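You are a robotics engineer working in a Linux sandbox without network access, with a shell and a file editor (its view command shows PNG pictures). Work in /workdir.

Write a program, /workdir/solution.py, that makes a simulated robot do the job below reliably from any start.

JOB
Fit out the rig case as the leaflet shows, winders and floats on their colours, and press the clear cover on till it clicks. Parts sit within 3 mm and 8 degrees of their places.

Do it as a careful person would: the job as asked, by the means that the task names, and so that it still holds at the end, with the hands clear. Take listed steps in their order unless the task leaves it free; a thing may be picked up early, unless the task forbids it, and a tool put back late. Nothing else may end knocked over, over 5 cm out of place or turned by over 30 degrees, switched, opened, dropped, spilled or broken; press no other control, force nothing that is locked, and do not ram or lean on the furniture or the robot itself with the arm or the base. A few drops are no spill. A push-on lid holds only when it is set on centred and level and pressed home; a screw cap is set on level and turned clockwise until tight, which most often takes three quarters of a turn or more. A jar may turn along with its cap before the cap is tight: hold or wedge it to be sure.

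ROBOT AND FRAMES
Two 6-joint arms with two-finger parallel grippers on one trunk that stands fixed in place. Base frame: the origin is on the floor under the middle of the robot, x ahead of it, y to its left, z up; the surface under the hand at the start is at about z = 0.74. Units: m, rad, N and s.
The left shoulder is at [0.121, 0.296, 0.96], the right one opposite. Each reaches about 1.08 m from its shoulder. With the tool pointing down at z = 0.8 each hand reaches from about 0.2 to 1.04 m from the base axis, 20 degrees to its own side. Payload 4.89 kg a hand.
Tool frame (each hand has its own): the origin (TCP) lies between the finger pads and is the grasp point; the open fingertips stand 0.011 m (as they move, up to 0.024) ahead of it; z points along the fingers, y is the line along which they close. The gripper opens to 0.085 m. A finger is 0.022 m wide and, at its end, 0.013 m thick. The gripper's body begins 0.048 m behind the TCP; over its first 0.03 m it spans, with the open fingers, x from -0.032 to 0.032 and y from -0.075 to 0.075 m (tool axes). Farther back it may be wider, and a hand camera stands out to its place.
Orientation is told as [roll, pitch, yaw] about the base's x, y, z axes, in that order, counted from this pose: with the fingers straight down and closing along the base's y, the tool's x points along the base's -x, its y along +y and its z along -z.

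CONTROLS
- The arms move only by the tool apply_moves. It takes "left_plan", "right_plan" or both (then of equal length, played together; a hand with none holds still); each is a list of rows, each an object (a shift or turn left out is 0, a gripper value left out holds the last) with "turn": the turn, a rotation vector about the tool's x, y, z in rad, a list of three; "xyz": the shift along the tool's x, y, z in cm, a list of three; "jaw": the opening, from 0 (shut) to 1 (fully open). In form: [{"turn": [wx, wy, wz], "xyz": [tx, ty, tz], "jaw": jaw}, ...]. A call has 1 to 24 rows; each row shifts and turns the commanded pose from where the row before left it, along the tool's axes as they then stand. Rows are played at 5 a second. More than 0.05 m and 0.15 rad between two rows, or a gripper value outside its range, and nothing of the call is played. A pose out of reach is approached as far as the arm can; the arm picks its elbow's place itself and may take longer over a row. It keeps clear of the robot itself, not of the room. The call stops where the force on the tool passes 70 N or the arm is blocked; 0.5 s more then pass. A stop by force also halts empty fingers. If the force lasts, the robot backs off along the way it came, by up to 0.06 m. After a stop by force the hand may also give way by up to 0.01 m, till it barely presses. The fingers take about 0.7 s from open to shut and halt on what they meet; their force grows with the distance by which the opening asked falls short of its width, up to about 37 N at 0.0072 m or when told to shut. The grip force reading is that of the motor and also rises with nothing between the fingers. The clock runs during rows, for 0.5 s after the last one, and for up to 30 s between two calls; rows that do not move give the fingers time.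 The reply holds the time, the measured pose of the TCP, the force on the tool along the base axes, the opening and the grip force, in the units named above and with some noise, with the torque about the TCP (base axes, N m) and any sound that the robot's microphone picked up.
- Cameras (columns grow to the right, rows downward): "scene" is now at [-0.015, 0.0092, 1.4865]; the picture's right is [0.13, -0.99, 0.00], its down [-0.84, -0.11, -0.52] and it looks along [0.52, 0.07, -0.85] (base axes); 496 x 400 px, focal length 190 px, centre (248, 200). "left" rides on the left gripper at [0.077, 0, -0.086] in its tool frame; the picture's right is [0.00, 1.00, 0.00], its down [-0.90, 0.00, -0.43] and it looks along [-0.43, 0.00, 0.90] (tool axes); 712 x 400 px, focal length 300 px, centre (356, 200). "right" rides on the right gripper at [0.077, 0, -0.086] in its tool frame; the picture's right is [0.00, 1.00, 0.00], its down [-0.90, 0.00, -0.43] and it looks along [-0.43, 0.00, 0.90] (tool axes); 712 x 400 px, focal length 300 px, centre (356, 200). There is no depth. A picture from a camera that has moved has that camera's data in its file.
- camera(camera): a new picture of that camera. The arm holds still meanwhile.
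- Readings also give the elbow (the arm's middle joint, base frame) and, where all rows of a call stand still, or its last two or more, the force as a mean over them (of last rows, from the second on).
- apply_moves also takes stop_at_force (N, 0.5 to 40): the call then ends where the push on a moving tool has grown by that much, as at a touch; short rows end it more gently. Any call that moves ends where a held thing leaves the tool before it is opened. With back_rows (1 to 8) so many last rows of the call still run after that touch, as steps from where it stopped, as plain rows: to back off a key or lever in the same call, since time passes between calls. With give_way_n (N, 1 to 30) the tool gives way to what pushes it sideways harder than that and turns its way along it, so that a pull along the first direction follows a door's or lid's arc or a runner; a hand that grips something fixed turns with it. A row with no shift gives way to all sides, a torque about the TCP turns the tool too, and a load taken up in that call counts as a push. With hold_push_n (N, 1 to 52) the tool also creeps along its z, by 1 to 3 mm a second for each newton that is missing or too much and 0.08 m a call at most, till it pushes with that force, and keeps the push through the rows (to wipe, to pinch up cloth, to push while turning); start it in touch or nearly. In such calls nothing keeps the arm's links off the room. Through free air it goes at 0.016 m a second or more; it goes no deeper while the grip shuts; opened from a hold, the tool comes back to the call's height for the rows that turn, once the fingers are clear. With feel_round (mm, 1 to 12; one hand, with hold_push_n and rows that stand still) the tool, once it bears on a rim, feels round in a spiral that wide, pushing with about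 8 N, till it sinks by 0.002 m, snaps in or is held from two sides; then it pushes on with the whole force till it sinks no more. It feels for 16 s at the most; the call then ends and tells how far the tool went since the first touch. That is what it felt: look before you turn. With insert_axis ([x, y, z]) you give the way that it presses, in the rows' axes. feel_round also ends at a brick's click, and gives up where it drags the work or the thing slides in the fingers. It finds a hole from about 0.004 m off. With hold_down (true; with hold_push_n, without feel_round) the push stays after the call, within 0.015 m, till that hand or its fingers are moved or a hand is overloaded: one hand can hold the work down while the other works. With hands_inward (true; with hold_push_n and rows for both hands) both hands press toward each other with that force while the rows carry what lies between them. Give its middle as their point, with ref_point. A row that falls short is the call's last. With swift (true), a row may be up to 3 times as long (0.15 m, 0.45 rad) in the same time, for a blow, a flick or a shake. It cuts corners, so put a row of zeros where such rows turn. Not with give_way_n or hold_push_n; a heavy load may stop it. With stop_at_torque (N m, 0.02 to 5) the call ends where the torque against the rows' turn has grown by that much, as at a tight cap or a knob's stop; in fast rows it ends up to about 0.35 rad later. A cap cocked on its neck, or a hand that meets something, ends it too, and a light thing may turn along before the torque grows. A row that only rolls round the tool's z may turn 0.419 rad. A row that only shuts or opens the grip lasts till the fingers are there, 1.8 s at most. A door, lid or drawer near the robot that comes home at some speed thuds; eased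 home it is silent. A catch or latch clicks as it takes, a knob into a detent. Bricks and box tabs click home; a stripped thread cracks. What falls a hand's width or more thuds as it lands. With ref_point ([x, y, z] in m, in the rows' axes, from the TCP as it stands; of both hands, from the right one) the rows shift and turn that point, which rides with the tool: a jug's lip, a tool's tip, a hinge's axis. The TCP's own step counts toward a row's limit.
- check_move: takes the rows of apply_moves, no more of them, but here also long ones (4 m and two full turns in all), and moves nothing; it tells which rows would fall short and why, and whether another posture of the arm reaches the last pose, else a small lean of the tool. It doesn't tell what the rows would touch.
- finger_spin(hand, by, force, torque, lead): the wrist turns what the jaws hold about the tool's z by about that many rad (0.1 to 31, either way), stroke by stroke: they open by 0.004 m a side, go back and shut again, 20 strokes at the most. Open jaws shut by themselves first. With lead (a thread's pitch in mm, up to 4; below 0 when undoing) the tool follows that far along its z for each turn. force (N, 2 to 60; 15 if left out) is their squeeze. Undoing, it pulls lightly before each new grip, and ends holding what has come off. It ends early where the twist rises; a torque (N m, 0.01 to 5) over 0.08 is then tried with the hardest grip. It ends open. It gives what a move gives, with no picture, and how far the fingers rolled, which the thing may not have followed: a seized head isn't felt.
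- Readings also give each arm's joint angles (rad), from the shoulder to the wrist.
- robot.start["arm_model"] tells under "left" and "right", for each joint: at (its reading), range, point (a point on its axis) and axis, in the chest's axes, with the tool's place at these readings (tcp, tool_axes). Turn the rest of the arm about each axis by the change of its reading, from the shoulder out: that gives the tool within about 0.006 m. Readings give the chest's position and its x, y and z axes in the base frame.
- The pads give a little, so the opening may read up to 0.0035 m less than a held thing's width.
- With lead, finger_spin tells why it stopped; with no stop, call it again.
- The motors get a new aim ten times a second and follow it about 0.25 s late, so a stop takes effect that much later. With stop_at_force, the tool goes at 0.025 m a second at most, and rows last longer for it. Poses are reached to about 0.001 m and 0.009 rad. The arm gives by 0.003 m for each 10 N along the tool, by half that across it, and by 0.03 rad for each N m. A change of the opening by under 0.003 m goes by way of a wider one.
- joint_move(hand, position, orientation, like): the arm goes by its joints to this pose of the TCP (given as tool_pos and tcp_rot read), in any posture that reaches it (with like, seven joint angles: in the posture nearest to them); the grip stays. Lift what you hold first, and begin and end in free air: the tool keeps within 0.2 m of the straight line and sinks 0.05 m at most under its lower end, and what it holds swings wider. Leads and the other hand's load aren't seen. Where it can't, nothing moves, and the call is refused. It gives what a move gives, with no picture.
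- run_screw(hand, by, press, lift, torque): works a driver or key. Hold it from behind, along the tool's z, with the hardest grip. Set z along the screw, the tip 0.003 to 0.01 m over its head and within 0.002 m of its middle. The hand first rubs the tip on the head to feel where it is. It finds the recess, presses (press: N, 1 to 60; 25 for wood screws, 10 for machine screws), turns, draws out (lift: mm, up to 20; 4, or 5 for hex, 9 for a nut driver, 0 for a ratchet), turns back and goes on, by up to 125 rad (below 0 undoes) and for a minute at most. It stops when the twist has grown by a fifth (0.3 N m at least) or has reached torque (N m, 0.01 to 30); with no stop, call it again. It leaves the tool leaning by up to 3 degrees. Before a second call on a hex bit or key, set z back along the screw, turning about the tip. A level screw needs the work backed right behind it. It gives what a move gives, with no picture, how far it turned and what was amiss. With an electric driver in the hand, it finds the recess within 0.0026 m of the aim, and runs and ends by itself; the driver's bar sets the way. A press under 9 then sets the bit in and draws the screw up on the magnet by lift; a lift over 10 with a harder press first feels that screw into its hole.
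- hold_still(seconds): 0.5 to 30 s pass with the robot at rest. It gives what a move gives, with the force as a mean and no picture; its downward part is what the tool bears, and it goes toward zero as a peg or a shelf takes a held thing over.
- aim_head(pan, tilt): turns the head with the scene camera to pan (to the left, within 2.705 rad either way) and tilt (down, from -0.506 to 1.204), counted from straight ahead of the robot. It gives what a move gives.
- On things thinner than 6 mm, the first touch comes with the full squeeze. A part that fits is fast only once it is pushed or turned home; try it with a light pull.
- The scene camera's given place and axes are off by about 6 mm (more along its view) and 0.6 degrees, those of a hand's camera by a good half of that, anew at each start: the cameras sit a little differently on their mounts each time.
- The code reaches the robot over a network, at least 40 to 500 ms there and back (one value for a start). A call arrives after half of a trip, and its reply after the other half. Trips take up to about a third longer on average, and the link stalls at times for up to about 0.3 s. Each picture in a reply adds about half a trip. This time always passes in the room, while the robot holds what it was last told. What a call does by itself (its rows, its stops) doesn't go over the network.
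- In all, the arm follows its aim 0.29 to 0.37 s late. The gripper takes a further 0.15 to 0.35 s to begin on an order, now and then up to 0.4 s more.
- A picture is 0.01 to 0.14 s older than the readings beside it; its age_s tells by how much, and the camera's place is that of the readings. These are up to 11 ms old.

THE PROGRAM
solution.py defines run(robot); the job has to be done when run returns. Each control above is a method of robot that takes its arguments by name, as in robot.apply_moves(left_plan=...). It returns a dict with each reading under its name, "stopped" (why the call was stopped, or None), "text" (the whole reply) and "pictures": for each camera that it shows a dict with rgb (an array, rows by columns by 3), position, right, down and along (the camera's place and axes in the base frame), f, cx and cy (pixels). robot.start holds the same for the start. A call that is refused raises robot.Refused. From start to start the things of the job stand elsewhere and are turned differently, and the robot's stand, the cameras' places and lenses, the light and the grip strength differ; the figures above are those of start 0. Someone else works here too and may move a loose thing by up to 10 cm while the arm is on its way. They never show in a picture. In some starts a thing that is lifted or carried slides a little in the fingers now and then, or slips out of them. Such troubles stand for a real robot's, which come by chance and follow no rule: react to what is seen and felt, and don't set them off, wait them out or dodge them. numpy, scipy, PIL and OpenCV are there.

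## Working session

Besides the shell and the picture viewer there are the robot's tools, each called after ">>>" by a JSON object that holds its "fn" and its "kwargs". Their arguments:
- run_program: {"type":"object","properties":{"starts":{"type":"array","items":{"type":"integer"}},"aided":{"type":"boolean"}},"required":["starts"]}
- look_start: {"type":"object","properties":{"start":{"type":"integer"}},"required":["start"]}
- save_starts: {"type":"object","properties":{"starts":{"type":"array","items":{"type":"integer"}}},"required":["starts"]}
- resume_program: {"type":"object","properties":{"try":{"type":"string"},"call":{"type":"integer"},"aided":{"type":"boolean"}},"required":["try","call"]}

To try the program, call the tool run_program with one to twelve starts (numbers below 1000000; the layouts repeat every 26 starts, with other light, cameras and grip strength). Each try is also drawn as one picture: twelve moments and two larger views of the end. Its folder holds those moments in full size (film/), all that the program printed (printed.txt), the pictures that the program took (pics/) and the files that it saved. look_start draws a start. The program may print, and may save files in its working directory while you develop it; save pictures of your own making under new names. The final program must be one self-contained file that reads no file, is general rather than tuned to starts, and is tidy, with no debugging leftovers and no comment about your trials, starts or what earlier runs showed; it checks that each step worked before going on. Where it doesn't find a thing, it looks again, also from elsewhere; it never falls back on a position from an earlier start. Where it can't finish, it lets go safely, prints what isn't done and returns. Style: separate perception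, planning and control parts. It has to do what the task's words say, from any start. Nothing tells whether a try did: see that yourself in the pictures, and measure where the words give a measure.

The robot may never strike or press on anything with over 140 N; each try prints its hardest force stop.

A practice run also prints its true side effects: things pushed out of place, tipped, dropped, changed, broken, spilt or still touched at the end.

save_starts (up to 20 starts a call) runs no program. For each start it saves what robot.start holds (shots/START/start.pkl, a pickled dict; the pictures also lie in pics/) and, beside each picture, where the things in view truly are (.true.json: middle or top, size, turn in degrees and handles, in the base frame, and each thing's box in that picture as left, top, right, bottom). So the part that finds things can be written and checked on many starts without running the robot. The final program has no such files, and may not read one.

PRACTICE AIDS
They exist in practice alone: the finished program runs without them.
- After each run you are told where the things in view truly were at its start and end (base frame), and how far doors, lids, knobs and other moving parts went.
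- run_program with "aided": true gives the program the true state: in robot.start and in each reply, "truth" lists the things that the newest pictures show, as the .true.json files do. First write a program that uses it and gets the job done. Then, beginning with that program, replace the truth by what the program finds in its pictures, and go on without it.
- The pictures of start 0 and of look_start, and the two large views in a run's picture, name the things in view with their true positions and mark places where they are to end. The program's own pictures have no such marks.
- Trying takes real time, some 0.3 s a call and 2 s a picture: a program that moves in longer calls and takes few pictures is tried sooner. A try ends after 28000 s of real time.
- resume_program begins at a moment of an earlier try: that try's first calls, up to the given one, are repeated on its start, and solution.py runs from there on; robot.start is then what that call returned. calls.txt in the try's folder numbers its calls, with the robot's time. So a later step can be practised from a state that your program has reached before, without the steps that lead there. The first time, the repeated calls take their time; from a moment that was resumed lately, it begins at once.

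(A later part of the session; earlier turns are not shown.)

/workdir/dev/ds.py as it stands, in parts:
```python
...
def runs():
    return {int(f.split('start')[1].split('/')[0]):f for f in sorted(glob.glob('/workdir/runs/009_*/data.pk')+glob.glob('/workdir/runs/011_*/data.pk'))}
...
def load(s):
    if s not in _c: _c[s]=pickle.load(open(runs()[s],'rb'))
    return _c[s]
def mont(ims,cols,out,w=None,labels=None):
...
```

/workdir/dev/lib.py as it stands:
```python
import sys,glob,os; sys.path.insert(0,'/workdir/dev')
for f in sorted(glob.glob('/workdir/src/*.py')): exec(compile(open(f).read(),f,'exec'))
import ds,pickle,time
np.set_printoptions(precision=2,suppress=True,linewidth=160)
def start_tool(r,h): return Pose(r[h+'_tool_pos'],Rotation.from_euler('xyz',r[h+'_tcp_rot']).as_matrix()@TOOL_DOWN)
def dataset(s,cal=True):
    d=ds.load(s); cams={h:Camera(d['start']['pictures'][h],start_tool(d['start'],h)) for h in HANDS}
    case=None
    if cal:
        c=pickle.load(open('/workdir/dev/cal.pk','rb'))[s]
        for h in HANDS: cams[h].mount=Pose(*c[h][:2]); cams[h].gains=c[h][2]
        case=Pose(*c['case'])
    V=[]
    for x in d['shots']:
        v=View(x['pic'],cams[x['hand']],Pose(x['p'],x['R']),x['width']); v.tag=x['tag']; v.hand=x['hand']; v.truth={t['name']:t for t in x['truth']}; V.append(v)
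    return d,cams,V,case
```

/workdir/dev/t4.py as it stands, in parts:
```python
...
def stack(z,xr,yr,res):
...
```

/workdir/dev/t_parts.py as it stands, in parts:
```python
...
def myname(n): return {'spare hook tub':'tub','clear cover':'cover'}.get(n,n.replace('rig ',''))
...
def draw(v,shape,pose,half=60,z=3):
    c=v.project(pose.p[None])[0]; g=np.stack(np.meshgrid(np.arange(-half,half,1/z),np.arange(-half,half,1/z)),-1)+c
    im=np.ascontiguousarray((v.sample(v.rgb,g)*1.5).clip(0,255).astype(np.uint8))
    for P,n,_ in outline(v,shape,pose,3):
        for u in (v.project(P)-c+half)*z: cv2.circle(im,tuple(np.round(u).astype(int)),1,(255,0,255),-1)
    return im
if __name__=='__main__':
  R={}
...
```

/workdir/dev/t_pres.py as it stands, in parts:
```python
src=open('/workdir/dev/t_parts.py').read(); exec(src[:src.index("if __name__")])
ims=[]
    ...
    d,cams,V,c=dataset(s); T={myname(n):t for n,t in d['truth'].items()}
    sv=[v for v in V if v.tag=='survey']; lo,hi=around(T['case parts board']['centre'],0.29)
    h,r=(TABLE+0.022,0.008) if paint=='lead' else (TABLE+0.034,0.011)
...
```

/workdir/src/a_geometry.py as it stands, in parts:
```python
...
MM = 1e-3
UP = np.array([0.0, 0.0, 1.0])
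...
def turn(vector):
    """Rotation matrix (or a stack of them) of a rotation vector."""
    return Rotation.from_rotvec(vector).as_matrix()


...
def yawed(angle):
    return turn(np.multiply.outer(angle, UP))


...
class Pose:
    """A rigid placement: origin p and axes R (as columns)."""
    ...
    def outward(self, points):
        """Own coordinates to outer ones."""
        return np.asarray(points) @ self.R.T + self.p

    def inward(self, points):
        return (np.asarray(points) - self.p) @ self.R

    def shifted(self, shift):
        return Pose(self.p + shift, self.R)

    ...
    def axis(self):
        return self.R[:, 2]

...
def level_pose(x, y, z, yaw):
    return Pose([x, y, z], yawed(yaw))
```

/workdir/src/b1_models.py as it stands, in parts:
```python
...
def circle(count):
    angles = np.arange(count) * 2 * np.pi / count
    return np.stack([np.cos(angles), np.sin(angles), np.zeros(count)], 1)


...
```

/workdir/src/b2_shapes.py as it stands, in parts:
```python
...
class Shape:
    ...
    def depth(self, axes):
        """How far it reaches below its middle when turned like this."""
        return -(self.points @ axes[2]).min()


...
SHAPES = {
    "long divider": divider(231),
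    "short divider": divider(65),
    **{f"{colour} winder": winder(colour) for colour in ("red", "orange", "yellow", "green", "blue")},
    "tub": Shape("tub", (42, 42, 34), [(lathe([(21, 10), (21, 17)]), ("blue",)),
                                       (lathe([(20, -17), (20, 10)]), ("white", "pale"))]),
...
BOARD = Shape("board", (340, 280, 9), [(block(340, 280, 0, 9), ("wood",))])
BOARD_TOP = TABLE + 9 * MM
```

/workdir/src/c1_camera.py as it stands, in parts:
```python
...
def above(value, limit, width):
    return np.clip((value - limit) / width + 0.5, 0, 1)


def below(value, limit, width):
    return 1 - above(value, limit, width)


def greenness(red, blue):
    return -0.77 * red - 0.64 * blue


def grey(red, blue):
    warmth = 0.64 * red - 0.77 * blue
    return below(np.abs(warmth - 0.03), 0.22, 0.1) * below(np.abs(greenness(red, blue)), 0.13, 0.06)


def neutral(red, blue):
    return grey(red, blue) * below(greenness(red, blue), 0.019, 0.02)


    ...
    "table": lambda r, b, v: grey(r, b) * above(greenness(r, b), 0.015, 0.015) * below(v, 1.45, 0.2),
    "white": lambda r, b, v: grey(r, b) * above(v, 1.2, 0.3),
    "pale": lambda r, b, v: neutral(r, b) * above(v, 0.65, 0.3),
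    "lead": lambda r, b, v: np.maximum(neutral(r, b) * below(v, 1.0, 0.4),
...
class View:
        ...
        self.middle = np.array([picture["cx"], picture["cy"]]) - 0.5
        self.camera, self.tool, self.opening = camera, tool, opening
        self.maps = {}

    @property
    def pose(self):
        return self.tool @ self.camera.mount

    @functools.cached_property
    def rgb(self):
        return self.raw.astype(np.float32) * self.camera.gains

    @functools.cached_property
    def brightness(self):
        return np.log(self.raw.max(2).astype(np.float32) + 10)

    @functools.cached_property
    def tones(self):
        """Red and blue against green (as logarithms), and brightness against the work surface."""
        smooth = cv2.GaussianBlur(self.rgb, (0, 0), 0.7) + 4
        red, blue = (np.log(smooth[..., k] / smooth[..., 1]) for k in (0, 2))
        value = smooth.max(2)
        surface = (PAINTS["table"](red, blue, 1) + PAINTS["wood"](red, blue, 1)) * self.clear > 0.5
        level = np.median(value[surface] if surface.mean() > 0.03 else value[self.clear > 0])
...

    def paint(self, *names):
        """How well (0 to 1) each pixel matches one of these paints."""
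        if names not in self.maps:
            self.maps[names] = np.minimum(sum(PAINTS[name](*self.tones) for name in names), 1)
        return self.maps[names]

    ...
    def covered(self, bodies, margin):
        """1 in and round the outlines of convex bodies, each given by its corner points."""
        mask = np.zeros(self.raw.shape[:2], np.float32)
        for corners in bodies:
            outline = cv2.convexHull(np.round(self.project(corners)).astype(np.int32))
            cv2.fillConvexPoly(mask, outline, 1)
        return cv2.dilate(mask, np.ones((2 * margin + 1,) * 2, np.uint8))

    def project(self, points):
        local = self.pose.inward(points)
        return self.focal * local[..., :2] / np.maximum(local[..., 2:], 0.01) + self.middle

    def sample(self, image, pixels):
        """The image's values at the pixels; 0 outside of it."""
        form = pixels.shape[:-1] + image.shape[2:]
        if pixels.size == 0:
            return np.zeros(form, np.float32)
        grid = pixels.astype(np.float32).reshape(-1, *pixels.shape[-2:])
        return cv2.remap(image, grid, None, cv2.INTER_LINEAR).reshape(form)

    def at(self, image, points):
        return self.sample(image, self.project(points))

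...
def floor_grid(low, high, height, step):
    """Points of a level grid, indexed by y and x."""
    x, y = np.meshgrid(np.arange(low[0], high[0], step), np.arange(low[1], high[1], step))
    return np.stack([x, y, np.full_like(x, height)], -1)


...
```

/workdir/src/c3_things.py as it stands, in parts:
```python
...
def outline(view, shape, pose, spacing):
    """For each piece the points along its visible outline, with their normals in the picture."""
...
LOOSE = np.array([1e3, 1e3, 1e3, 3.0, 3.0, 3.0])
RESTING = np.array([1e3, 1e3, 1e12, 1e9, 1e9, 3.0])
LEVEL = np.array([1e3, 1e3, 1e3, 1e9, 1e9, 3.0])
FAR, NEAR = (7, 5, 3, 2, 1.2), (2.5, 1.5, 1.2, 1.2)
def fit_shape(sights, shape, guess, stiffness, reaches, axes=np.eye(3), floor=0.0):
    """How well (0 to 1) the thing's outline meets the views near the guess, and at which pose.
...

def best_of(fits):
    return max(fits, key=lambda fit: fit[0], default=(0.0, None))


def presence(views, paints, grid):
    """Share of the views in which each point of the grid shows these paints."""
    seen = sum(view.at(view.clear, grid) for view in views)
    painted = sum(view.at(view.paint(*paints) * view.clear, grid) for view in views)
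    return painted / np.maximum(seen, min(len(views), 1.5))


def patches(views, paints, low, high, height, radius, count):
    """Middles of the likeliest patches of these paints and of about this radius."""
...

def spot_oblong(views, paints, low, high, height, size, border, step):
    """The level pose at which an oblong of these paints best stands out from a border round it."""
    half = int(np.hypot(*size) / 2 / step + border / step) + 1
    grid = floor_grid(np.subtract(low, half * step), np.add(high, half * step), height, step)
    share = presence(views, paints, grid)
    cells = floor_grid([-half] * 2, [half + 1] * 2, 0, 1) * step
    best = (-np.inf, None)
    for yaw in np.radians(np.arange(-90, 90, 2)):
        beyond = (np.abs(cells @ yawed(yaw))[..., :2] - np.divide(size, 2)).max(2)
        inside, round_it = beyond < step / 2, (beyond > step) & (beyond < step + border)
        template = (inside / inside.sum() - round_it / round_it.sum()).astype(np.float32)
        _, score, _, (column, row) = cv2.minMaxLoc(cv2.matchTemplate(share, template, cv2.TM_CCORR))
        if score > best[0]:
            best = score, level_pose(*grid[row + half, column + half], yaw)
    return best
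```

View /workdir/v/a.png

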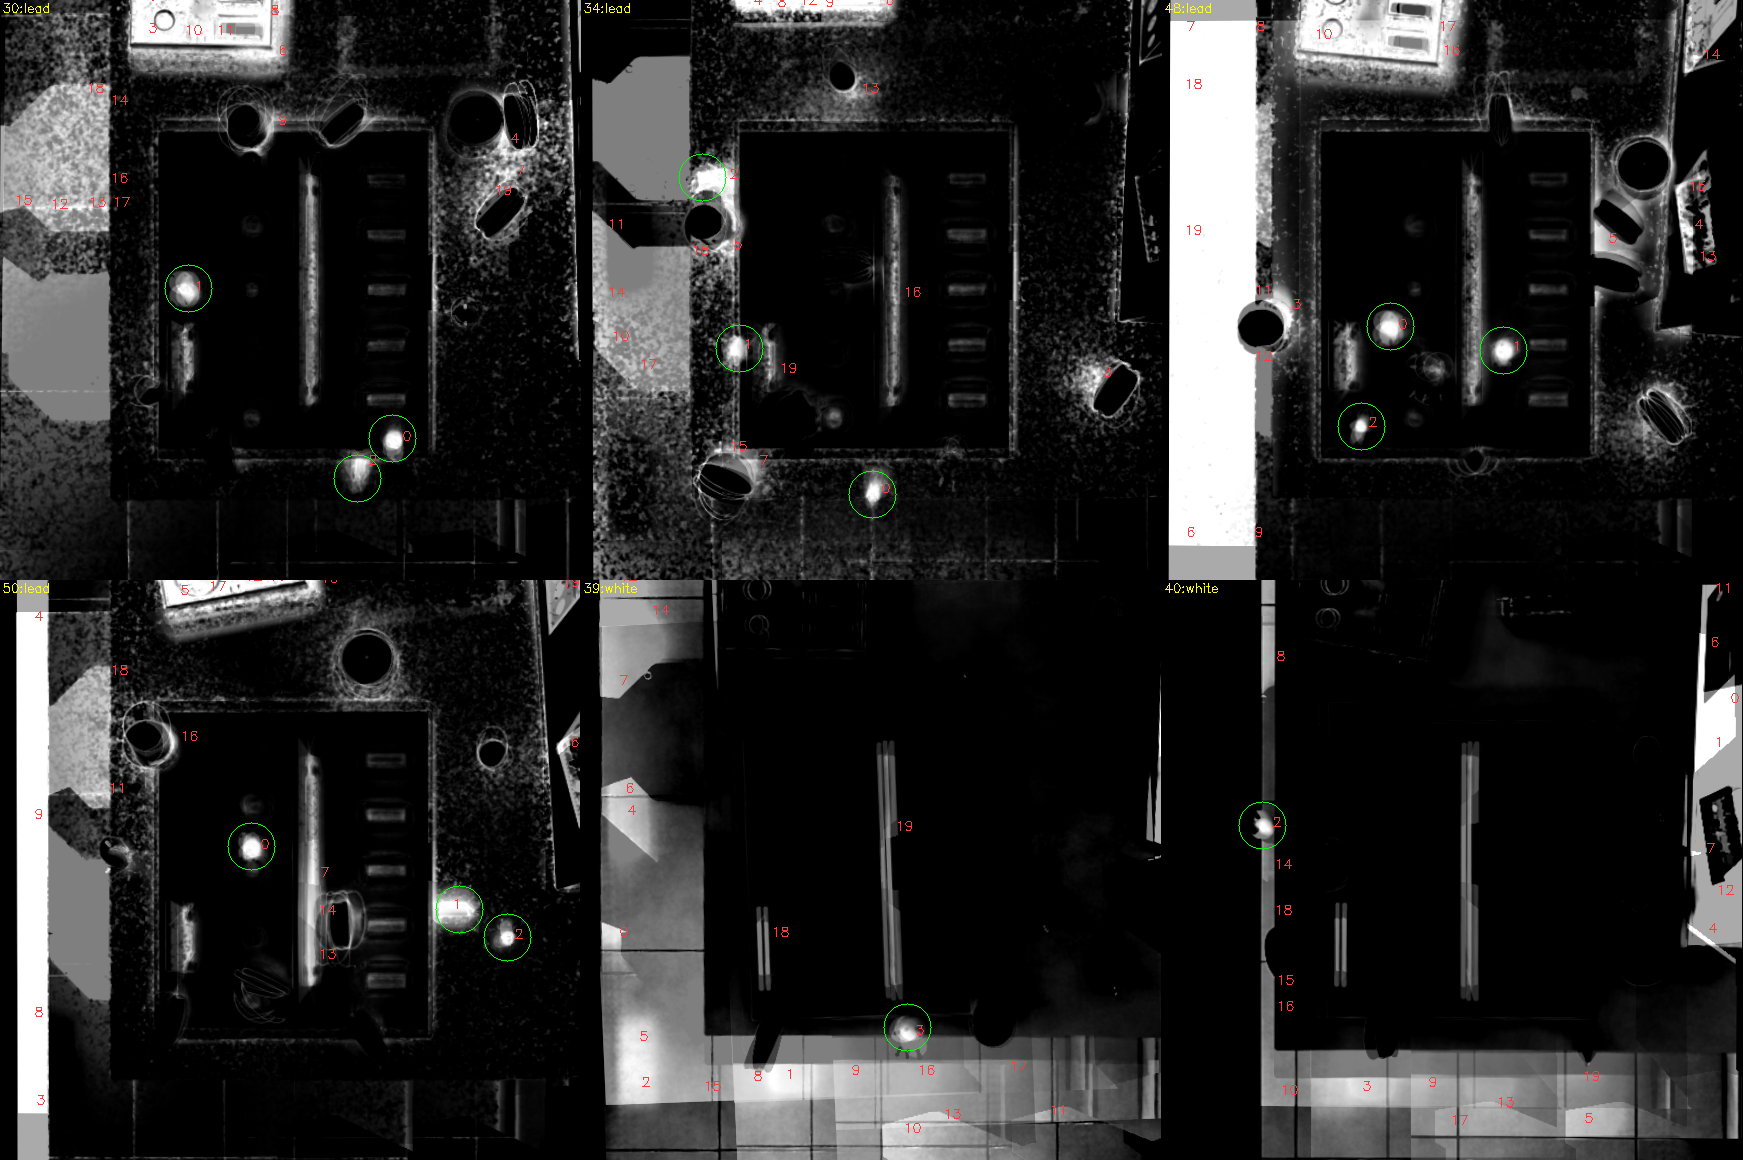

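```bash
cd /workdir && python - <<'EOF'
s=open('src/c3_things.py').read()
s=s.replace('''def best_of(fits):''','''def slide_shape(sights, shape, guess, span, step=2 * MM):
    """Slide the guess level to where its outline best parts its paint from the rest."""
    shifts = floor_grid([-span] * 2, [span + step / 2] * 2, 0, step).reshape(-1, 3)
    gain, count = np.zeros(len(shifts)), np.zeros(len(shifts))
    for view, clear in sights:
        points, normals, paints = next(outline(view, shape, guess, 6))
        moved = view.project(guess.p + shifts) - view.project(guess.p)
        pixels = view.project(points) + moved[:, None]
        band = normals * max(1.5, 1.8 * MM * view.focal / np.linalg.norm(guess.p - view.pose.p))
        paint, sighted = view.paint(*paints), view.sample(clear, pixels)
        inner = 0.5 * (view.sample(paint, pixels - band) + view.sample(paint, pixels - 2 * band))
        gain += (sighted * (inner - 0.6 * view.sample(paint, pixels + band))).sum(1) / max(len(points), 1)
        count += sighted.sum(1) / max(len(points), 1)
    scores = gain / np.maximum(count, 0.7 * len(sights))
    return scores.max(), guess.shifted(shifts[scores.argmax()])


def ranked(fits):
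    return sorted(fits, key=lambda fit: -fit[0])


def best_of(fits):''')
s=s.replace('''def spot_oblong(views, paints, low, high, height, size, border, step):
    """The level pose at which an oblong of these paints best stands out from a border round it."""''','''def spot_oblongs(views, paints, low, high, height, size, border, step):
    """Level poses, well apart, at which an oblong of these paints stands out from its border."""''')
i=s.index("    best = (-np.inf, None)\n    for yaw in np.radians(np.arange(-90, 90, 2))")
s=s[:i]+'''    yaws, scores = np.radians(np.arange(-90, 90, 2)), []
    for yaw in yaws:
        beyond = (np.abs(cells @ yawed(yaw))[..., :2] - np.divide(size, 2)).max(2)
        inside, round_it = beyond < step / 2, (beyond > step) & (beyond < step + border)
        template = (inside / inside.sum() - round_it / round_it.sum()).astype(np.float32)
        scores.append(cv2.matchTemplate(share, template, cv2.TM_CCORR))
    best, turned = np.max(scores, 0), np.argmax(scores, 0)
    poses = []
    while best.max() > 0.25 and len(poses) < 3:
        row, column = np.unravel_index(best.argmax(), best.shape)
        poses.append(level_pose(*grid[row + half, column + half], yaws[turned[row, column]]))
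        cv2.circle(best, (int(column), int(row)), int(0.6 * size[0] / step), 0, -1)
    return poses
'''
open('src/c3_things.py','w').write(s)
s=open('src/b2_shapes.py').read()
s+='''HOLDERS = {"long divider": (0.0, 0.02, 0.03), "short divider": (-0.07, -0.105, 0.03)}
LEAFLET_WIDTH, LEAFLET_DEPTH, LEAFLET_HEIGHT = 0.42, 0.19, 0.265
'''
open('src/b2_shapes.py','w').write(s)
EOF
cat > src/c4_scene.py <<'EOF'


# ---------------------------------------------------------------- perception: the scene

WORK_AREA = np.array([[0.14, -0.6], [0.95, 0.6]])
FOUND = {"winder": 0.55, "tub": 0.45, "float": 0.33, "sinker": 0.3, "divider": 0.4, "cover": 0.35}


def around(point, radius):
    return np.subtract(point[:2], radius), np.add(point[:2], radius)


def lying(count, span, tilt=np.pi / 2):
    return [yawed(yaw) @ turn([0, tilt, 0]) for yaw in np.arange(count) * span / count]


def find_board(views):
    """The board that has the long divider in its holder."""
    sights = [(view, view.clear) for view in views]
    fits = []
    for rough in spot_oblongs(views, ("wood",), *WORK_AREA, BOARD_TOP, BOARD.size[:2], 0.03, 0.005):
        _, pose = fit_shape(sights, BOARD, Pose([*rough.p[:2], TABLE], rough.R), RESTING, (12,) + FAR)
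        for board in (pose, pose @ Pose(R=yawed(np.pi))):
            held = [slide_shape(sights, SHAPES[name], board @ Pose(place), 0.01)[0]
                    for name, place in HOLDERS.items()]
            fits.append((np.mean(held), board))
    score, board = best_of(fits)
    return board if score > 0.2 else None


def find_leaflet(views, board):
    """The middle of the foot of the leaflet that leans behind the board, x running along it."""
    step = 4 * MM
    cells = floor_grid((-0.3, 0.14), (0.65, 0.55), 0, step)
    grid = board.outward(cells)
    white = sum(view.at(view.paint("white") * view.clear, grid) for view in views)
    table = sum(view.at(view.paint("table") * view.clear, grid) for view in views)
    paper = cv2.morphologyEx((white > table + 0.3).astype(np.float32), cv2.MORPH_CLOSE, np.ones((5, 5)))
    bare = (table > white + 0.3).astype(np.float32)
    half = int(LEAFLET_WIDTH / 2 / step) + 12
    own = floor_grid([-half] * 2, [half + 1] * 2, 0, 1) * step
    fits = []
    for yaw in np.radians(np.arange(-20, 21, 1)):
        x, y, _ = np.moveaxis(own @ yawed(yaw), -1, 0)
        sheet = (np.abs(x) < LEAFLET_WIDTH / 2) & (y > 0) & (y < 0.03)
        border = (np.abs(x) < LEAFLET_WIDTH / 2 + 0.03) & (np.abs(y) < 0.03) & ~sheet
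        template = (sheet / sheet.sum() - border / border.sum()).astype(np.float32)
        scores = cv2.filter2D(paper - bare, -1, template, borderType=cv2.BORDER_CONSTANT)
        _, score, _, (column, row) = cv2.minMaxLoc(scores)
        fits.append((score, board @ Pose(cells[row, column], yawed(yaw))))
    score, leaflet = best_of(fits)
    return leaflet if score > 0.5 else None


class Scene:
    """What is known of the table: the case, the board, the leaflet and the loose things."""

    def __init__(self):
        self.case = self.board = self.leaflet = None
        self.poses = {}

    def bodies(self, without=()):
        """The convex pieces of the known things."""
        return [pose.outward(points) for name, pose in self.poses.items() if name not in without
                for points, _ in SHAPES[name].pieces]

    def sights(self, views, point, without=()):
        """The nearest views that show this point, each with a mask of what doesn't hide it."""
        showing = [view for view in views if view.at(view.clear, point + 0.015 * circle(8)).mean() > 0.3]
        bodies = [body for body in self.bodies(without) if np.linalg.norm(body.mean(0) - point) < 0.15]
        sights = []
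        for view in sorted(showing, key=lambda view: np.linalg.norm(view.pose.p - point))[:4]:
            eye = view.pose.p
            nearer = [body for body in bodies
                      if np.linalg.norm(body - eye, axis=1).min() < np.linalg.norm(point - eye)]
            sights.append((view, view.clear * (1 - view.covered(nearer, 1))))
        return sights

    def supports(self, point):
        """Heights of the surfaces that a thing at this point may rest on."""
        beyond = (np.abs(self.board.inward(point))[:2] - BOARD.size[:2] / 2).max()
        return [TABLE] * bool(beyond > -0.015) + [BOARD_TOP] * bool(beyond < 0.015)

    def taken(self, point, without=()):
        """Whether this point lies within a known thing or the leaflet."""
        if self.leaflet is not None:
            x, y, _ = self.leaflet.inward(point)
            if abs(x) < LEAFLET_WIDTH / 2 + 0.01 and y > 0:
                return True
        return any((np.abs(pose.inward(point)) < SHAPES[name].size / 2 + MM).all()
                   for name, pose in self.poses.items() if name not in without)

    def fit_round(self, name, sights, point):
        """The best fit of a round part near this point: standing, lying or leaning."""
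        shape = SHAPES[name]
        attitudes = [np.eye(3)] + (lying(9, np.pi) if shape.kind == "winder" else lying(12, 2 * np.pi))
        guesses = [Pose([*point[:2], height + shape.depth(axes)], axes)
                   for axes in attitudes for height in self.supports(point)]
        slid = [slide_shape(sights, shape, guess, 0.016) for guess in guesses]
        if best_of(slid)[0] < 0.15:
            return 0.0, None
        starts = [pose for _, pose in ranked(slid)[:4]] + [slid[0][1]]
        resting = best_of(fit_shape(sights, shape, pose, RESTING, FAR[1:]) for pose in starts)
        if resting[0] < 0.7:
            starts += [slide_shape(sights, shape, Pose(point, axes), 0.016)[1]
                       for axes in lying(8, 2 * np.pi, np.pi / 4) if shape.kind in ("winder", "tub")]
        free = best_of(fit_shape(sights, shape, pose, LOOSE, FAR) for pose in [resting[1]] + starts)
        doubt = {"winder": 0.0, "tub": 0.02}.get(shape.kind, 0.12)
        sunk = free[1].p[2] - shape.depth(free[1].R) < TABLE - 4 * MM
        return free if free[0] > resting[0] + doubt and not sunk else resting

    def search_round(self, views, names, low, high, allowed=lambda point: True):
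        """Fits (score, name, pose) of these round parts within the bounds."""
        fits = []
        for name in names:
            shape = SHAPES[name]
            radius = {"winder": 0.016, "tub": 0.018, "float": 0.011, "sinker": 0.008}[shape.kind]
            height = TABLE + {"tub": 0.038, "float": 0.034}.get(shape.kind, 0.022)
            points = [point for point in patches(views, shape.pieces[0][1][:1], low, high, height, radius, 30)
                      if allowed(point) and not self.taken(point, names)]
            for point in points[:6 if shape.kind in ("sinker", "float") else 3]:
                sights = self.sights(views, point, names)
                score, pose = self.fit_round(name, sights, point) if sights else (0.0, None)
                if pose is not None:
                    filled = slide_shape(sights, shape, pose, 0)[0]
                    fits.append(((0.7 * score + 0.3 * filled) * (1 if len(sights) > 1 else 0.7), name, pose))
        return fits

    def search_upright(self, views, name, low, high):
        """Fits (score, name, pose) of a divider or the cover within the bounds."""
        shape = SHAPES[name]
        corners, paints = shape.pieces[0]
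        fits = []
        for height in ([TABLE] if shape.kind == "cover" else [BOARD_TOP]):
            top = height + shape.size[2]
            for rough in spot_oblongs(views, paints[:1], low, high, top, np.ptp(corners, axis=0)[:2], 0.012, 0.002):
                guess = rough.shifted(-shape.size[2] / 2 * UP)
                fits.append(self.refit(name, views, guess))
        return [(score, name, pose) for score, pose in fits]

    def refit(self, name, views, guess, floor=0.0):
        """The fit of a thing near its guessed pose."""
        shape = SHAPES[name]
        sights = self.sights(views, guess.outward(shape.pieces[0][0].mean(0)), [name])
        stiffness = LOOSE if shape.kind in ("winder", "tub") else RESTING if shape.round else LEVEL
        return fit_shape(sights, shape, guess, stiffness, FAR[1:], floor=floor)

    def assign(self, names, fits):
        """Give each of these things its best fit that no better one claims; the rest are unknown."""
        for name in names:
            self.poses.pop(name, None)
        for score, name, pose in ranked(fits):
            if name not in self.poses and score > FOUND[SHAPES[name].kind] and not self.taken(pose.p):
                self.poses[name] = pose
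EOF
cat > dev/t_search.py <<'EOF'
src=open('/workdir/dev/t_parts.py').read(); exec(src[:src.index("if __name__")])
for s in [int(a) for a in sys.argv[1:]] or [s for s in ds.runs() if s!=43]:
    d,cams,V,c=dataset(s); T={myname(n):t for n,t in d['truth'].items()}
    sc=Scene(); sc.case=c; t0=time.process_time()
    over=[v for v in V if v.tag=='over']; sv=[v for v in V if v.tag=='survey']
    B=sc.board=find_board(over)
    t=T['case parts board']; print(s,'board',(B.p-t['centre'])[:2]*1000,round(np.degrees(B.yaw)-t['yaw'],1),end=' ')
    for vv in (over,over+sv):
        L=sc.leaflet=find_leaflet(vv,B); t=T['case leaflet']; print('leaf',None if L is None else (L.inward(t['centre'])[:2]*1000,round(np.degrees(L.yaw)-t['yaw'])),end=' ')
    fits=sc.search_upright(over,'cover',*WORK_AREA); sc.assign(['cover'],fits)
    print('cover',[round(f[0],2).item() for f in fits],(sc.poses['cover'].p-T['cover']['centre'])*1000,round(time.process_time()-t0,1))
    o=''
    for n,p in HOLDERS.items():
        q,P=sc.refit(n,sv,B@Pose(p)); sc.poses[n]=P; o+=f'{q:.2f} {(P.p-T[n]["centre"])*1000}'
    for names in ([n for n in SHAPES if SHAPES[n].kind in('winder','tub')],[n for n in SHAPES if 'float' in n],[n for n in SHAPES if 'sinker' in n]):
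        t0=time.process_time(); fits=sc.search_round(sv,names,*around(B.p,0.32),lambda p:(np.abs(c.inward(p)[:2])>[0.125,0.077]).any()); sc.assign(names,fits)
        for n in names:
            true=[f[0] for f in fits if f[1]==n and np.linalg.norm((f[2].p-T[n]['centre'])[:2])<0.008]
            false=[f[0] for f in fits if f[1]==n and min(np.linalg.norm((f[2].p-T[m]['centre'])[:2]) for m in names if m==n or 'sinker' in m)>0.03]
            e=np.linalg.norm(sc.poses[n].p-T[n]['centre'])*1000 if n in sc.poses else -1
            o+=f"|{n[:3]} {100*max(true+[0]):.0f}/{100*max(false+[0]):.0f}"+(f" e={e:.0f}!!" if not 0<=e<3 else '')
        o+=f' ({time.process_time()-t0:.0f}s) '
    print('   ',o)
EOF
(python dev/t_search.py 26 27 28 30 31 34 > v/o1.txt 2>&1 &  python dev/t_search.py 38 39 40 41 48 50 > v/o2.txt 2>&1; wait); cat v/o1.txt v/o2.txt
```

```text
26 board [-0.11  0.54] -0.1 leaf (array([ 4. , 94.7]), 0) leaf (array([ 0.01, 94.49]), 0) cover [0.84, 0.44, 0.5] [ 0.48 -0.81 -1.47] 2.9
    0.72 [-0.2  -0.07  0.04]0.69 [-0.15 -0.04 -0.34]|red 94/0|ora 93/30|yel 88/0|gre 97/0|blu 96/42|tub 87/54 (2s) |ora 73/0|whi 0/28 e=-1!! (1s) |sma 59/46|med 55/46|lar 65/45 (2s) 
27 board [0.67 0.52] -0.1 leaf (array([ 3.47, 94.76]), 0) leaf (array([-0.53, 94.83]), 0) cover [0.83, 0.35, 0.32] [ 0.65 -1.22 -2.44] 2.1
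    0.74 [-0.44  0.03  0.44]0.71 [-0.39 -0.2   0.42]|red 85/0|ora 90/32|yel 87/0|gre 94/0|blu 96/53|tub 85/60 (2s) |ora 71/0|whi 77/35 (1s) |sma 74/47|med 54/45|lar 63/45 (2s) 
28 board [-0.74  0.09] 0.1 leaf (array([-2.9 , 98.57]), 0) leaf (array([ 1.44, 94.94]), 0) cover [0.86, 0.1, 0.17] [-0.64  0.42  0.35] 2.1
    0.64 [-0.37 -0.34  0.1 ]0.53 [-0.53 -0.28  0.34]|red 85/0|ora 94/38|yel 81/0|gre 78/0|blu 96/50|tub 79/54 (2s) |ora 73/0|whi 44/33 (1s) |sma 61/47|med 57/49|lar 67/49 (2s) 
30 board [-0.01 -0.04] 0.1 leaf (array([ 3.08, 99.83]), 3) leaf (array([-2.01, 95.85]), 0) cover [0.91, 0.32, 0.27] [ 1.2  -0.42 -2.8 ] 2.7
    0.80 [-0.15 -0.01 -0.63]0.64 [-0.05  0.02 -0.35]|red 95/0|ora 94/35|yel 91/0|gre 96/0|blu 98/40|tub 88/46 (2s) |ora 74/0|whi 84/43 (1s) |sma 65/45|med 75/41|lar 63/42 (2s) 
31 board [-0.14  0.31] 0.0 leaf (array([ 1.01, 97.2 ]), 0) leaf (array([-2.99, 97.06]), 0) cover [0.91, 0.28, 0.28] [-0.28 -0.03 -1.14] 2.5
    0.69 [-0.1   0.02 -0.56]0.66 [ 0.03  0.1  -0.2 ]|red 88/0|ora 84/32|yel 85/0|gre 94/0|blu 93/41|tub 85/56 (2s) |ora 78/0|whi 67/25 (1s) |sma 72/44|med 72/44|lar 64/44 (2s) 
34 board [-0.1   0.34] 0.0 leaf (array([ 4.39, 92.9 ]), 1) leaf (array([ 0.4 , 93.11]), 1) cover [0.69, 0.28, 0.27] [ 0.22 -0.19  0.74] 2.1
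    0.82 [-0.18  0.13  0.3 ]0.65 [-0.31  0.01 -0.21]|red 84/0|ora 87/33|yel 88/0|gre 91/0|blu 98/49|tub 80/57 (2s) |ora 81/0|whi 69/29 (1s) |sma 69/40|med 46/41|lar 0/41 e=17!! (2s) 
38 board [0.32 0.13] 0.3 leaf (array([-9.56, 94.02]), 0) leaf (array([-5.56, 93.89]), 0) cover [0.84, 0.28, 0.19] [-0.3  -0.06 -0.96] 2.9
    0.68 [ 0.37  0.14 -0.26]0.59 [-0.21  0.61 -0.43]|red 93/0|ora 92/36|yel 87/0|gre 91/0|blu 91/37|tub 81/33 (2s) |ora 72/0|whi 52/41 (1s) |sma 65/37|med 63/35|lar 62/35 (2s) 
39 board [ 0.64 -0.29] 0.1 leaf (array([-4.81, 92.  ]), 0) leaf (array([ 1.79, 95.48]), -1) cover [0.9, 0.29, 0.37] [-0.57  1.1   0.25] 2.0
    0.76 [0.49 0.17 0.61]0.64 [ 0.71  0.31 -0.32]|red 92/0|ora 90/34|yel 85/0|gre 87/0|blu 97/43|tub 81/51 (2s) |ora 79/42|whi 52/33 (2s) |sma 74/52|med 78/51|lar 77/50 (2s) 
40 board [-0.54 -0.04] 0.1 leaf (array([ 1.81, 97.36]), 0) leaf (array([ 1.81, 97.36]), 0) cover [0.88, 0.37, 0.22] [ 0.48 -0.01 -0.2 ] 2.0
    0.64 [-0.65 -0.19 -0.26]0.57 [-0.62 -0.04 -0.45]|red 86/0|ora 91/29|yel 86/0|gre 88/0|blu 95/39|tub 80/43 (2s) |ora 79/0|whi 0/24 e=-1!! (1s) |sma 79/49|med 38/43 e=277!!|lar 63/42 (2s) 
41 board [-0.58  0.24] -0.0 leaf (array([-3.93, 94.53]), 0) leaf (array([-7.91, 94.95]), 0) cover [0.83, 0.3, 0.28] [ 0.3   0.03 -1.44] 2.2
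    0.79 [-0.46  0.02  0.1 ]0.70 [-0.68 -0.09 -0.21]|red 90/0|ora 93/38|yel 78/0|gre 85/0|blu 89/38|tub 81/49 (2s) |ora 67/0|whi 64/28 (1s) |sma 51/39|med 41/39|lar 57/38 (2s) 
48 board [ 0.27 -0.19] 0.0 leaf (array([ 0.63, 94.81]), 0) leaf (array([ 0.63, 94.81]), 0) cover [0.9, 0.26, 0.37] [ 0.18  0.19 -0.12] 2.5
    0.71 [-0.23 -0.74 -0.86]0.62 [-0.28 -0.62 -0.56]|red 91/0|ora 90/27|yel 86/0|gre 93/0|blu 89/30|tub 63/29 (2s) |ora 73/0|whi 50/19 (2s) |sma 53/56 e=303!!|med 59/51|lar 60/56 (2s) 
50 board [-0.04  0.07] -0.0 leaf (array([-1.59, 93.25]), 0) leaf (array([-1.59, 93.25]), 0) cover [0.92, 0.25, 0.35] [ 0.12  0.13 -1.1 ] 2.6
    0.74 [-0.31 -0.01 -0.51]0.69 [-0.29  0.48 -0.24]|red 90/0|ora 94/31|yel 86/0|gre 87/0|blu 93/42|tub 82/56 (2s) |ora 79/39|whi 42/25 (2s) |sma 75/45|med 69/44|lar 49/44 (2s) 
```

```bash
cd /workdir && python - <<'EOF'
s=open('src/c1_camera.py').read()
s=s.replace('''def grey(red, blue):
    warmth = 0.64 * red - 0.77 * blue
    return below(np.abs(warmth - 0.03), 0.22, 0.1)''','''def warmth(red, blue):
    return 0.64 * red - 0.77 * blue


def grey(red, blue):
    return below(np.abs(warmth(red, blue) - 0.03), 0.22, 0.1)''')
s=s.replace('''    "white": lambda r, b, v: grey(r, b) * above(v, 1.2, 0.3),
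''','''    "white": lambda r, b, v: np.maximum(grey(r, b) * above(v, 1.35, 0.3),
                                        neutral(r, b) * above(warmth(r, b), 0.04, 0.04) * above(v, 0.9, 0.3)),
''')
open('src/c1_camera.py','w').write(s)
s=open('src/c3_things.py').read()
s=s.replace("(inner - 0.6 * view.sample(paint, pixels + band))","(inner - 0.8 * view.sample(paint, pixels + band))")
open('src/c3_things.py','w').write(s)
s=open('src/c4_scene.py').read()
s=s.replace('''    def fit_round(self''','''    def on_table(self, views, point):
        """Whether the point is in the case or has table or board round it."""
        ring = np.array([*point[:2], TABLE]) + 0.035 * circle(24)
        return self.in_case(point) or presence(views, ("table", "wood"), ring).mean() > 0.25

    def in_case(self, point):
        return bool((np.abs(self.case.inward(point)[:2]) < np.array(RIM[:2]) * MM).all())

    def fit_round(self''')
s=s.replace("if allowed(point) and not self.taken(point, names)]","if allowed(point) and not self.taken(point, names) and self.on_table(views, point)]")
s=s.replace("(0.7 * score + 0.3 * filled)","(0.6 * score + 0.4 * filled)")
open('src/c4_scene.py','w').write(s)
s=open('dev/t_search.py').read()
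s=s.replace("""o+=f"|{n[:3]}""","""
            if 'sinker' in n and max(false+[0])>0.4: print('     fp',n,[(round(f[0],2).item(),B.inward(f[2].p).round(3).tolist(),round(f[2].axis[2],1).item()) for f in fits if f[1]==n and f[0]==max(false)])
            o+=f"|{n[:3]}""").replace("            \n","")
s=s.replace("print(s,'board'","0 and print(s,'board'").replace("; print('leaf'","; L is None and print('leaf'").replace("print('cover'","0 and print('cover'").replace("print('   ',o)","print(s,o[o.index('|tub'):])")
open('dev/t_search.py','w').write(s)
EOF
(python dev/t_search.py 26 27 28 30 31 34 > v/o1.txt 2>&1 &  python dev/t_search.py 38 39 40 41 48 50 > v/o2.txt 2>&1; wait); cat v/o1.txt v/o2.txt
```

```text
     fp small sinker [(0.44, [-0.25, -0.259, 0.007], 0.0)]
     fp medium sinker [(0.43, [-0.242, -0.261, 0.009], -0.0)]
     fp large sinker [(0.42, [-0.233, -0.262, 0.011], -0.0)]
26 |tub 88/57 (2s) |ora 75/0|whi 50/27 (1s) |sma 57/44|med 51/43|lar 64/42 (2s) 
     fp small sinker [(0.43, [0.274, -0.259, 0.007], 0.0)]
     fp medium sinker [(0.43, [0.25, -0.095, 0.009], 0.0)]
     fp large sinker [(0.42, [0.263, -0.262, 0.011], -0.0), (0.42, [0.263, -0.262, 0.011], -0.0)]
27 |tub 87/62 (2s) |ora 73/0|whi 79/30 (1s) |sma 74/43|med 51/43|lar 64/42 (2s) 
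     fp small sinker [(0.46, [-0.022, -0.144, 0.016], 0.0)]
     fp medium sinker [(0.46, [-0.03, -0.145, 0.018], 0.0)]
     fp large sinker [(0.47, [-0.034, -0.15, 0.011], -0.0)]
28 |tub 80/59 (2s) |ora 76/0|whi 55/29 (2s) |sma 62/46|med 57/46|lar 65/47 (2s) 
     fp small sinker [(0.42, [0.155, 0.216, 0.018], 1.0)]
30 |tub 89/48 (2s) |ora 76/0|whi 86/42 (1s) |sma 63/42|med 75/40|lar 62/38 (2s) 
     fp small sinker [(0.43, [0.002, -0.144, 0.016], 0.0)]
     fp medium sinker [(0.41, [-0.124, -0.149, 0.009], -0.0)]
     fp large sinker [(0.42, [-0.121, -0.151, 0.011], -0.0)]
31 |tub 87/59 (2s) |ora 81/0|whi 77/32 (2s) |sma 72/43|med 72/41|lar 63/42 (2s) 
34 |tub 82/59 (2s) |ora 84/0|whi 73/26 (1s) |sma 67/38|med 45/33|lar 0/38 e=17!! (2s) 
38 |tub 83/25 (2s) |ora 74/0|whi 62/41 (1s) |sma 65/35|med 61/34|lar 61/30 (2s) 
     fp large sinker [(0.41, [0.227, -0.023, 0.011], -0.0)]
39 |tub 83/53 (2s) |ora 82/41|whi 69/33 (2s) |sma 73/33|med 77/33|lar 77/41 (2s) 
     fp small sinker [(0.47, [-0.004, 0.147, 0.007], -0.0)]
     fp medium sinker [(0.41, [0.009, 0.149, 0.009], 0.0)]
     fp large sinker [(0.41, [-0.01, 0.151, 0.011], -0.0)]
40 |tub 82/45 (2s) |ora 82/0|whi 36/26 (1s) |sma 79/47|med 0/41 e=277!!|lar 60/41 (2s) 
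41 |tub 81/52 (2s) |ora 70/0|whi 72/27 (1s) |sma 49/39|med 0/38 e=15!!|lar 55/37 (2s) 
     fp small sinker [(0.54, [0.051, 0.147, 0.007], -0.0)]
     fp medium sinker [(0.48, [0.053, 0.149, 0.009], -0.0)]
     fp large sinker [(0.53, [0.055, 0.151, 0.011], 0.0)]
48 |tub 66/28 (2s) |ora 76/0|whi 61/22 (2s) |sma 54/54|med 59/48|lar 60/53 (2s) 
50 |tub 84/58 (2s) |ora 82/38|whi 48/32 (2s) |sma 74/28|med 69/32|lar 45/31 (2s) 
```

```bash
cd /workdir && python - <<'EOF'
s=open('src/c1_camera.py').read()
s=s.replace('''    def paint(self''','''    @functools.cached_property
    def glints(self):
        """How strongly (0 to 1) a small bright spot shines at or next to each pixel."""
        spots = np.minimum(*(cv2.morphologyEx(self.brightness, cv2.MORPH_TOPHAT, np.ones(line))
                             for line in ((1, 9), (9, 1))))
        return np.clip(cv2.GaussianBlur(cv2.dilate(spots, np.ones((5, 5))), (0, 0), 1) / 0.5, 0, 1)

    def paint(self''')
open('src/c1_camera.py','w').write(s)
s=open('src/c3_things.py').read()
s=s.replace('''def ranked(fits):''','''def eye_glint(sights, shape, pose):
    """How clearly (0 to 1) a sinker's metal eye shines where this pose has it."""
    eye = pose.outward([[0, 0, shape.size[2] / 2 - 2.5 * MM]])
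    return float(np.mean([view.at(view.glints * clear, eye) for view, clear in sights]))


def rate(sights, shape, fit):
    """A fit's score with the paint inside the outline, and a sinker's eye, counted in."""
    score, pose = fit
    score = 0.6 * score + 0.4 * slide_shape(sights, shape, pose, 0)[0]
    if shape.kind == "sinker":
        score = 0.75 * score + 0.25 * eye_glint(sights, shape, pose)
    return score * (1 if len(sights) > 1 else 0.8), pose


def ranked(fits):''')
s=s.replace('''    scores = gain / np.maximum(count, 0.7 * len(sights))
''','''        if shape.kind == "sinker" and span > 0:
            eye = view.project(guess.outward([0, 0, shape.size[2] / 2 - 2.5 * MM]))
            gain += 0.3 * view.sample(view.glints, eye + moved)
    scores = gain / np.maximum(count, 0.7 * len(sights))
''')
open('src/c3_things.py','w').write(s)
s=open('src/c4_scene.py').read()
s=s.replace("resting = best_of(fit_shape(sights, shape, pose, RESTING, FAR[1:]) for pose in starts)","resting = best_of(rate(sights, shape, fit_shape(sights, shape, pose, RESTING, FAR[2:] + (1.2,)))\n                          for pose in starts)")
s=s.replace("free = best_of(fit_shape(sights, shape, pose, LOOSE, FAR) for pose in [resting[1]] + starts)","free = best_of(rate(sights, shape, fit_shape(sights, shape, pose, LOOSE, FAR))\n                       for pose in [resting[1]] + starts)")
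s=s.replace('''                    filled = slide_shape(sights, shape, pose, 0)[0]
                    fits.append(((0.6 * score + 0.4 * filled) * (1 if len(sights) > 1 else 0.7), name, pose))
''','''                    fits.append((score, name, pose))
''').replace('''.get(shape.kind, 0.12)''','''.get(shape.kind, 0.08)''')
open('src/c4_scene.py','w').write(s)
s=open('dev/t_search.py').read()
s=s.replace("if 'sinker' in n and max","if 0 and max")
s+='''    o=''
    names=[n for n in SHAPES if 'sinker' in n]
    for n in SHAPES: 
        if n not in names and (s,n) in F: sc.poses[n]=Pose(*F[s,n])
    for n in names:
        vs=[v for v in V if v.tag=='near '+n]
        if not vs: continue
        fits=sc.search_round(vs,names,*around(T[n]['centre'],0.09),lambda p:not sc.in_case(p))
        tr=[max([f[0] for f in fits if f[1]==m and np.linalg.norm((f[2].p-T[n]['centre'])[:2])<0.008]+[0]) for m in names]
        false=[f[0] for f in fits if min(np.linalg.norm((f[2].p-T[m]['centre'])[:2]) for m in names)>0.025]
        b=best_of([(f[0],f[2]) for f in fits if f[1]==n and np.linalg.norm((f[2].p-T[n]['centre'])[:2])<0.02])[1]
        o+=f"  {n[:3]}{'L' if T[n]['tilt'] else ''} {(np.array(tr)*100).round().astype(int)}{'' if names[np.argmax(tr)]==n else '!!'} f{100*max(false+[0]):.0f} "+(f"{(b.p-T[n]['centre'])*1000} t{np.degrees(np.arccos(b.axis[2].clip(-1,1))):.0f}" if b else '')
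    print('   near',o)
'''
s=s.replace("for s in [int","F=pickle.load(open('dev/fits.pk','rb')); np.set_printoptions(precision=1)\nfor s in [int")
open('dev/t_search.py','w').write(s)
EOF
(python dev/t_search.py 26 27 28 30 31 34 > v/o1.txt 2>&1 &  python dev/t_search.py 38 39 40 41 48 50 > v/o2.txt 2>&1; wait); cat v/o1.txt v/o2.txt
```

```text
26 |tub 88/57 (2s) |ora 75/0|whi 50/28 (2s) |sma 55/35|med 63/34|lar 67/34 (2s) 
   near   sma [66 47  0] f33 [-0.4 -0.1 -0. ] t0  med [46 54 47] f34 [-0.3 -0.4 -0. ] t0  lar [61 56 76] f9 [-0.6 -0.  -0. ] t0
27 |tub 87/61 (2s) |ora 72/0|whi 79/30 (2s) |sma 75/34|med 61/34|lar 73/35 (3s) 
   near   sma [72 42 32] f44 [ 0.   0.2 -0. ] t0  med [55 55 50] f44 [-1.3 -2.3 -0. ] t0  lar [50 53 67] f35 [-0.2  0.1 -0. ] t0
28 |tub 82/59 (2s) |ora 76/0|whi 64/30 (2s) |sma 64/36|med 65/34|lar 61/34 (3s) 
   near   sma [80 46  0] f16 [ 0.4 -0.6  0. ] t0  med [58 58 35] f40 [ 0.  -0.5 -0. ] t0  lar [29 46 71] f23 [-0.  -0.3 -0. ] t0
30 |tub 89/48 (2s) |ora 76/0|whi 87/41 (2s) |sma 72/32|med 75/32|lar 72/33 (3s) 
   near   smaL [64 47 42] f27 [-0.2  0.3 -0. ] t90  med [61 82 49] f22 [-0.3 -0.2 -0. ] t0  lar [45 58 77] f20 [ 0.  -0.1 -0. ] t0
31 |tub 87/60 (2s) |ora 81/0|whi 77/32 (2s) |sma 80/31|med 79/31|lar 72/32 (3s) 
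   near   sma [76 42  0] f47 [-0.  -0.5 -0. ] t0  med [59 82 36] f25 [ 0.2 -0.  -0. ] t0  lar [54 61 76] f0 [-0.1 -0.1 -0. ] t0
34 |tub 82/59 (2s) |ora 83/0|whi 73/26 (2s) |sma 72/45|med 57/43|lar 0/38 e=17!! (3s) 
   near   sma [68 51 36] f21 [ 0.5  0.4 -0.5] t2  med [63 67 47] f33 [ 0.2 -0.  -0. ] t0  larL [ 0 43 35]!! f33 [ 0.4 12.5  9. ] t90
38 |tub 83/33 (2s) |ora 74/0|whi 62/41 (2s) |sma 71/35|med 70/37|lar 59/36 (3s) 
   near   sma [74 48  0] f38 [ 0.3 -0.1 -0. ] t0  med [57 71 41] f30 [ 0.1  0.3 -0. ] t0  lar [57 56 87] f19 [ 0.1 -0.1 -0. ] t0
39 |tub 83/55 (2s) |ora 81/41|whi 69/33 (2s) |sma 80/35|med 82/33|lar 82/34 (2s) 
   near   sma [72 53  0] f33 [-0.2 -0.1 -0. ] t0  med [56 69 46] f28 [-0.2  0.3 -0. ] t0  lar [35 41 76] f0 [ 0.1  0.2 -0. ] t0
40 |tub 82/46 (2s) |ora 82/0|whi 33/25 (1s) |sma 76/36|med 49/32|lar 71/31 (2s) 
   near   sma [67 47  0] f28 [-0.1 -0.3 -0. ] t0  medL [48 52 50] f5 [-1.8 -0.   7. ] t90  lar [39 44 59] f32 [ 0.4  0.  -0. ] t0
41 |tub 82/52 (2s) |ora 70/0|whi 72/27 (1s) |sma 42/32|med 34/30|lar 44/30 (2s) 
   near   medL [46 51 45] f39 [3.  3.3 0. ] t90  larL [ 0  0 49] f33 [-0.5 -1.4 -0. ] t90
48 |tub 68/28 (2s) |ora 76/0|whi 61/23 (2s) |sma 49/40|med 65/38|lar 69/40 (2s) 
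   near   sma [57 28 22] f17 [ 0.8 -0.7 -0. ] t0  med [57 64 36] f27 [ 0.2 -0.4  0. ] t0  lar [39 55 72] f10 [ 0.8 -0.1 -0. ] t0
50 |tub 84/58 (2s) |ora 82/38|whi 49/32 (2s) |sma 76/26|med 78/29|lar 54/28 (2s) 
   near   sma [74 40 23] f30 [0.5 0.4 0. ] t0  med [57 80 39] f21 [-0.3  0.1 -0. ] t0  larL [44 46 53] f23 [-0.2 -0.3 -0. ] t90
```

```bash
cd /workdir && cat > dev/t_ly.py <<'EOF'
src=open('/workdir/dev/t_parts.py').read(); exec(src[:src.index("if __name__")])
ims=[];L=[]
for s,n in ((34,'large sinker'),(40,'medium sinker'),(41,'medium sinker'),(27,'medium sinker')):
    d,cams,V,c=dataset(s); t=d['truth'][n]; sh=SHAPES[n]
    vs=[v for v in V if v.tag=='near '+n]; S=[(v,v.clear) for v in vs]
    q,p=best_of(fit_shape(S,sh,Pose(t['centre'],A),np.array([1e8,1e8,1e12,1e9,1e9,3]),FAR) for A in (lying(24,2*np.pi) if t['tilt'] else [np.eye(3)]))
    print(s,q,rate(S,sh,(q,p))[0],slide_shape(S,sh,p,0)[0],eye_glint(S,sh,p),(p.p-t['centre'])*1000,fit_shape(S,sh,p,RESTING,NEAR)[0])
    for v in vs:
        ims.append(draw(v,sh,p,45,3)); c0=v.project(p.p[None])[0]; g=np.stack(np.meshgrid(np.arange(-45,45,1/3),np.arange(-45,45,1/3)),-1)+c0
        ims.append(v.sample(v.paint('lead'),g)*255); ims.append((128-v.sample(cv2.GaussianBlur(greenness(*v.tones[:2]),(0,0),1.2),g)*2000).clip(0,255))
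ds.mont(ims,6,'v/a.png')
EOF
python dev/t_ly.py
```

```text
34 0.32389496144803837 0.49683179874935357 0.3391362875699997 0.9973527193069458 [ 0.03 -0.02 -0.  ] 0.34474114807766865
40 0.3923475967210379 0.5412903469664684 0.3845323920249939 0.9974968433380127 [ 0.05 -0.01  0.  ] 0.3968838901820622
41 0.21834775322028302 0.4169942945838644 0.25430967658758163 0.9697796106338501 [ 0.02 -0.01  0.  ] 0.255572936293935
27 0.3869881828319297 0.5561426296692162 0.43999315798282623 1.0 [-0.01  0.02 -0.  ] 0.4042722007814837
```

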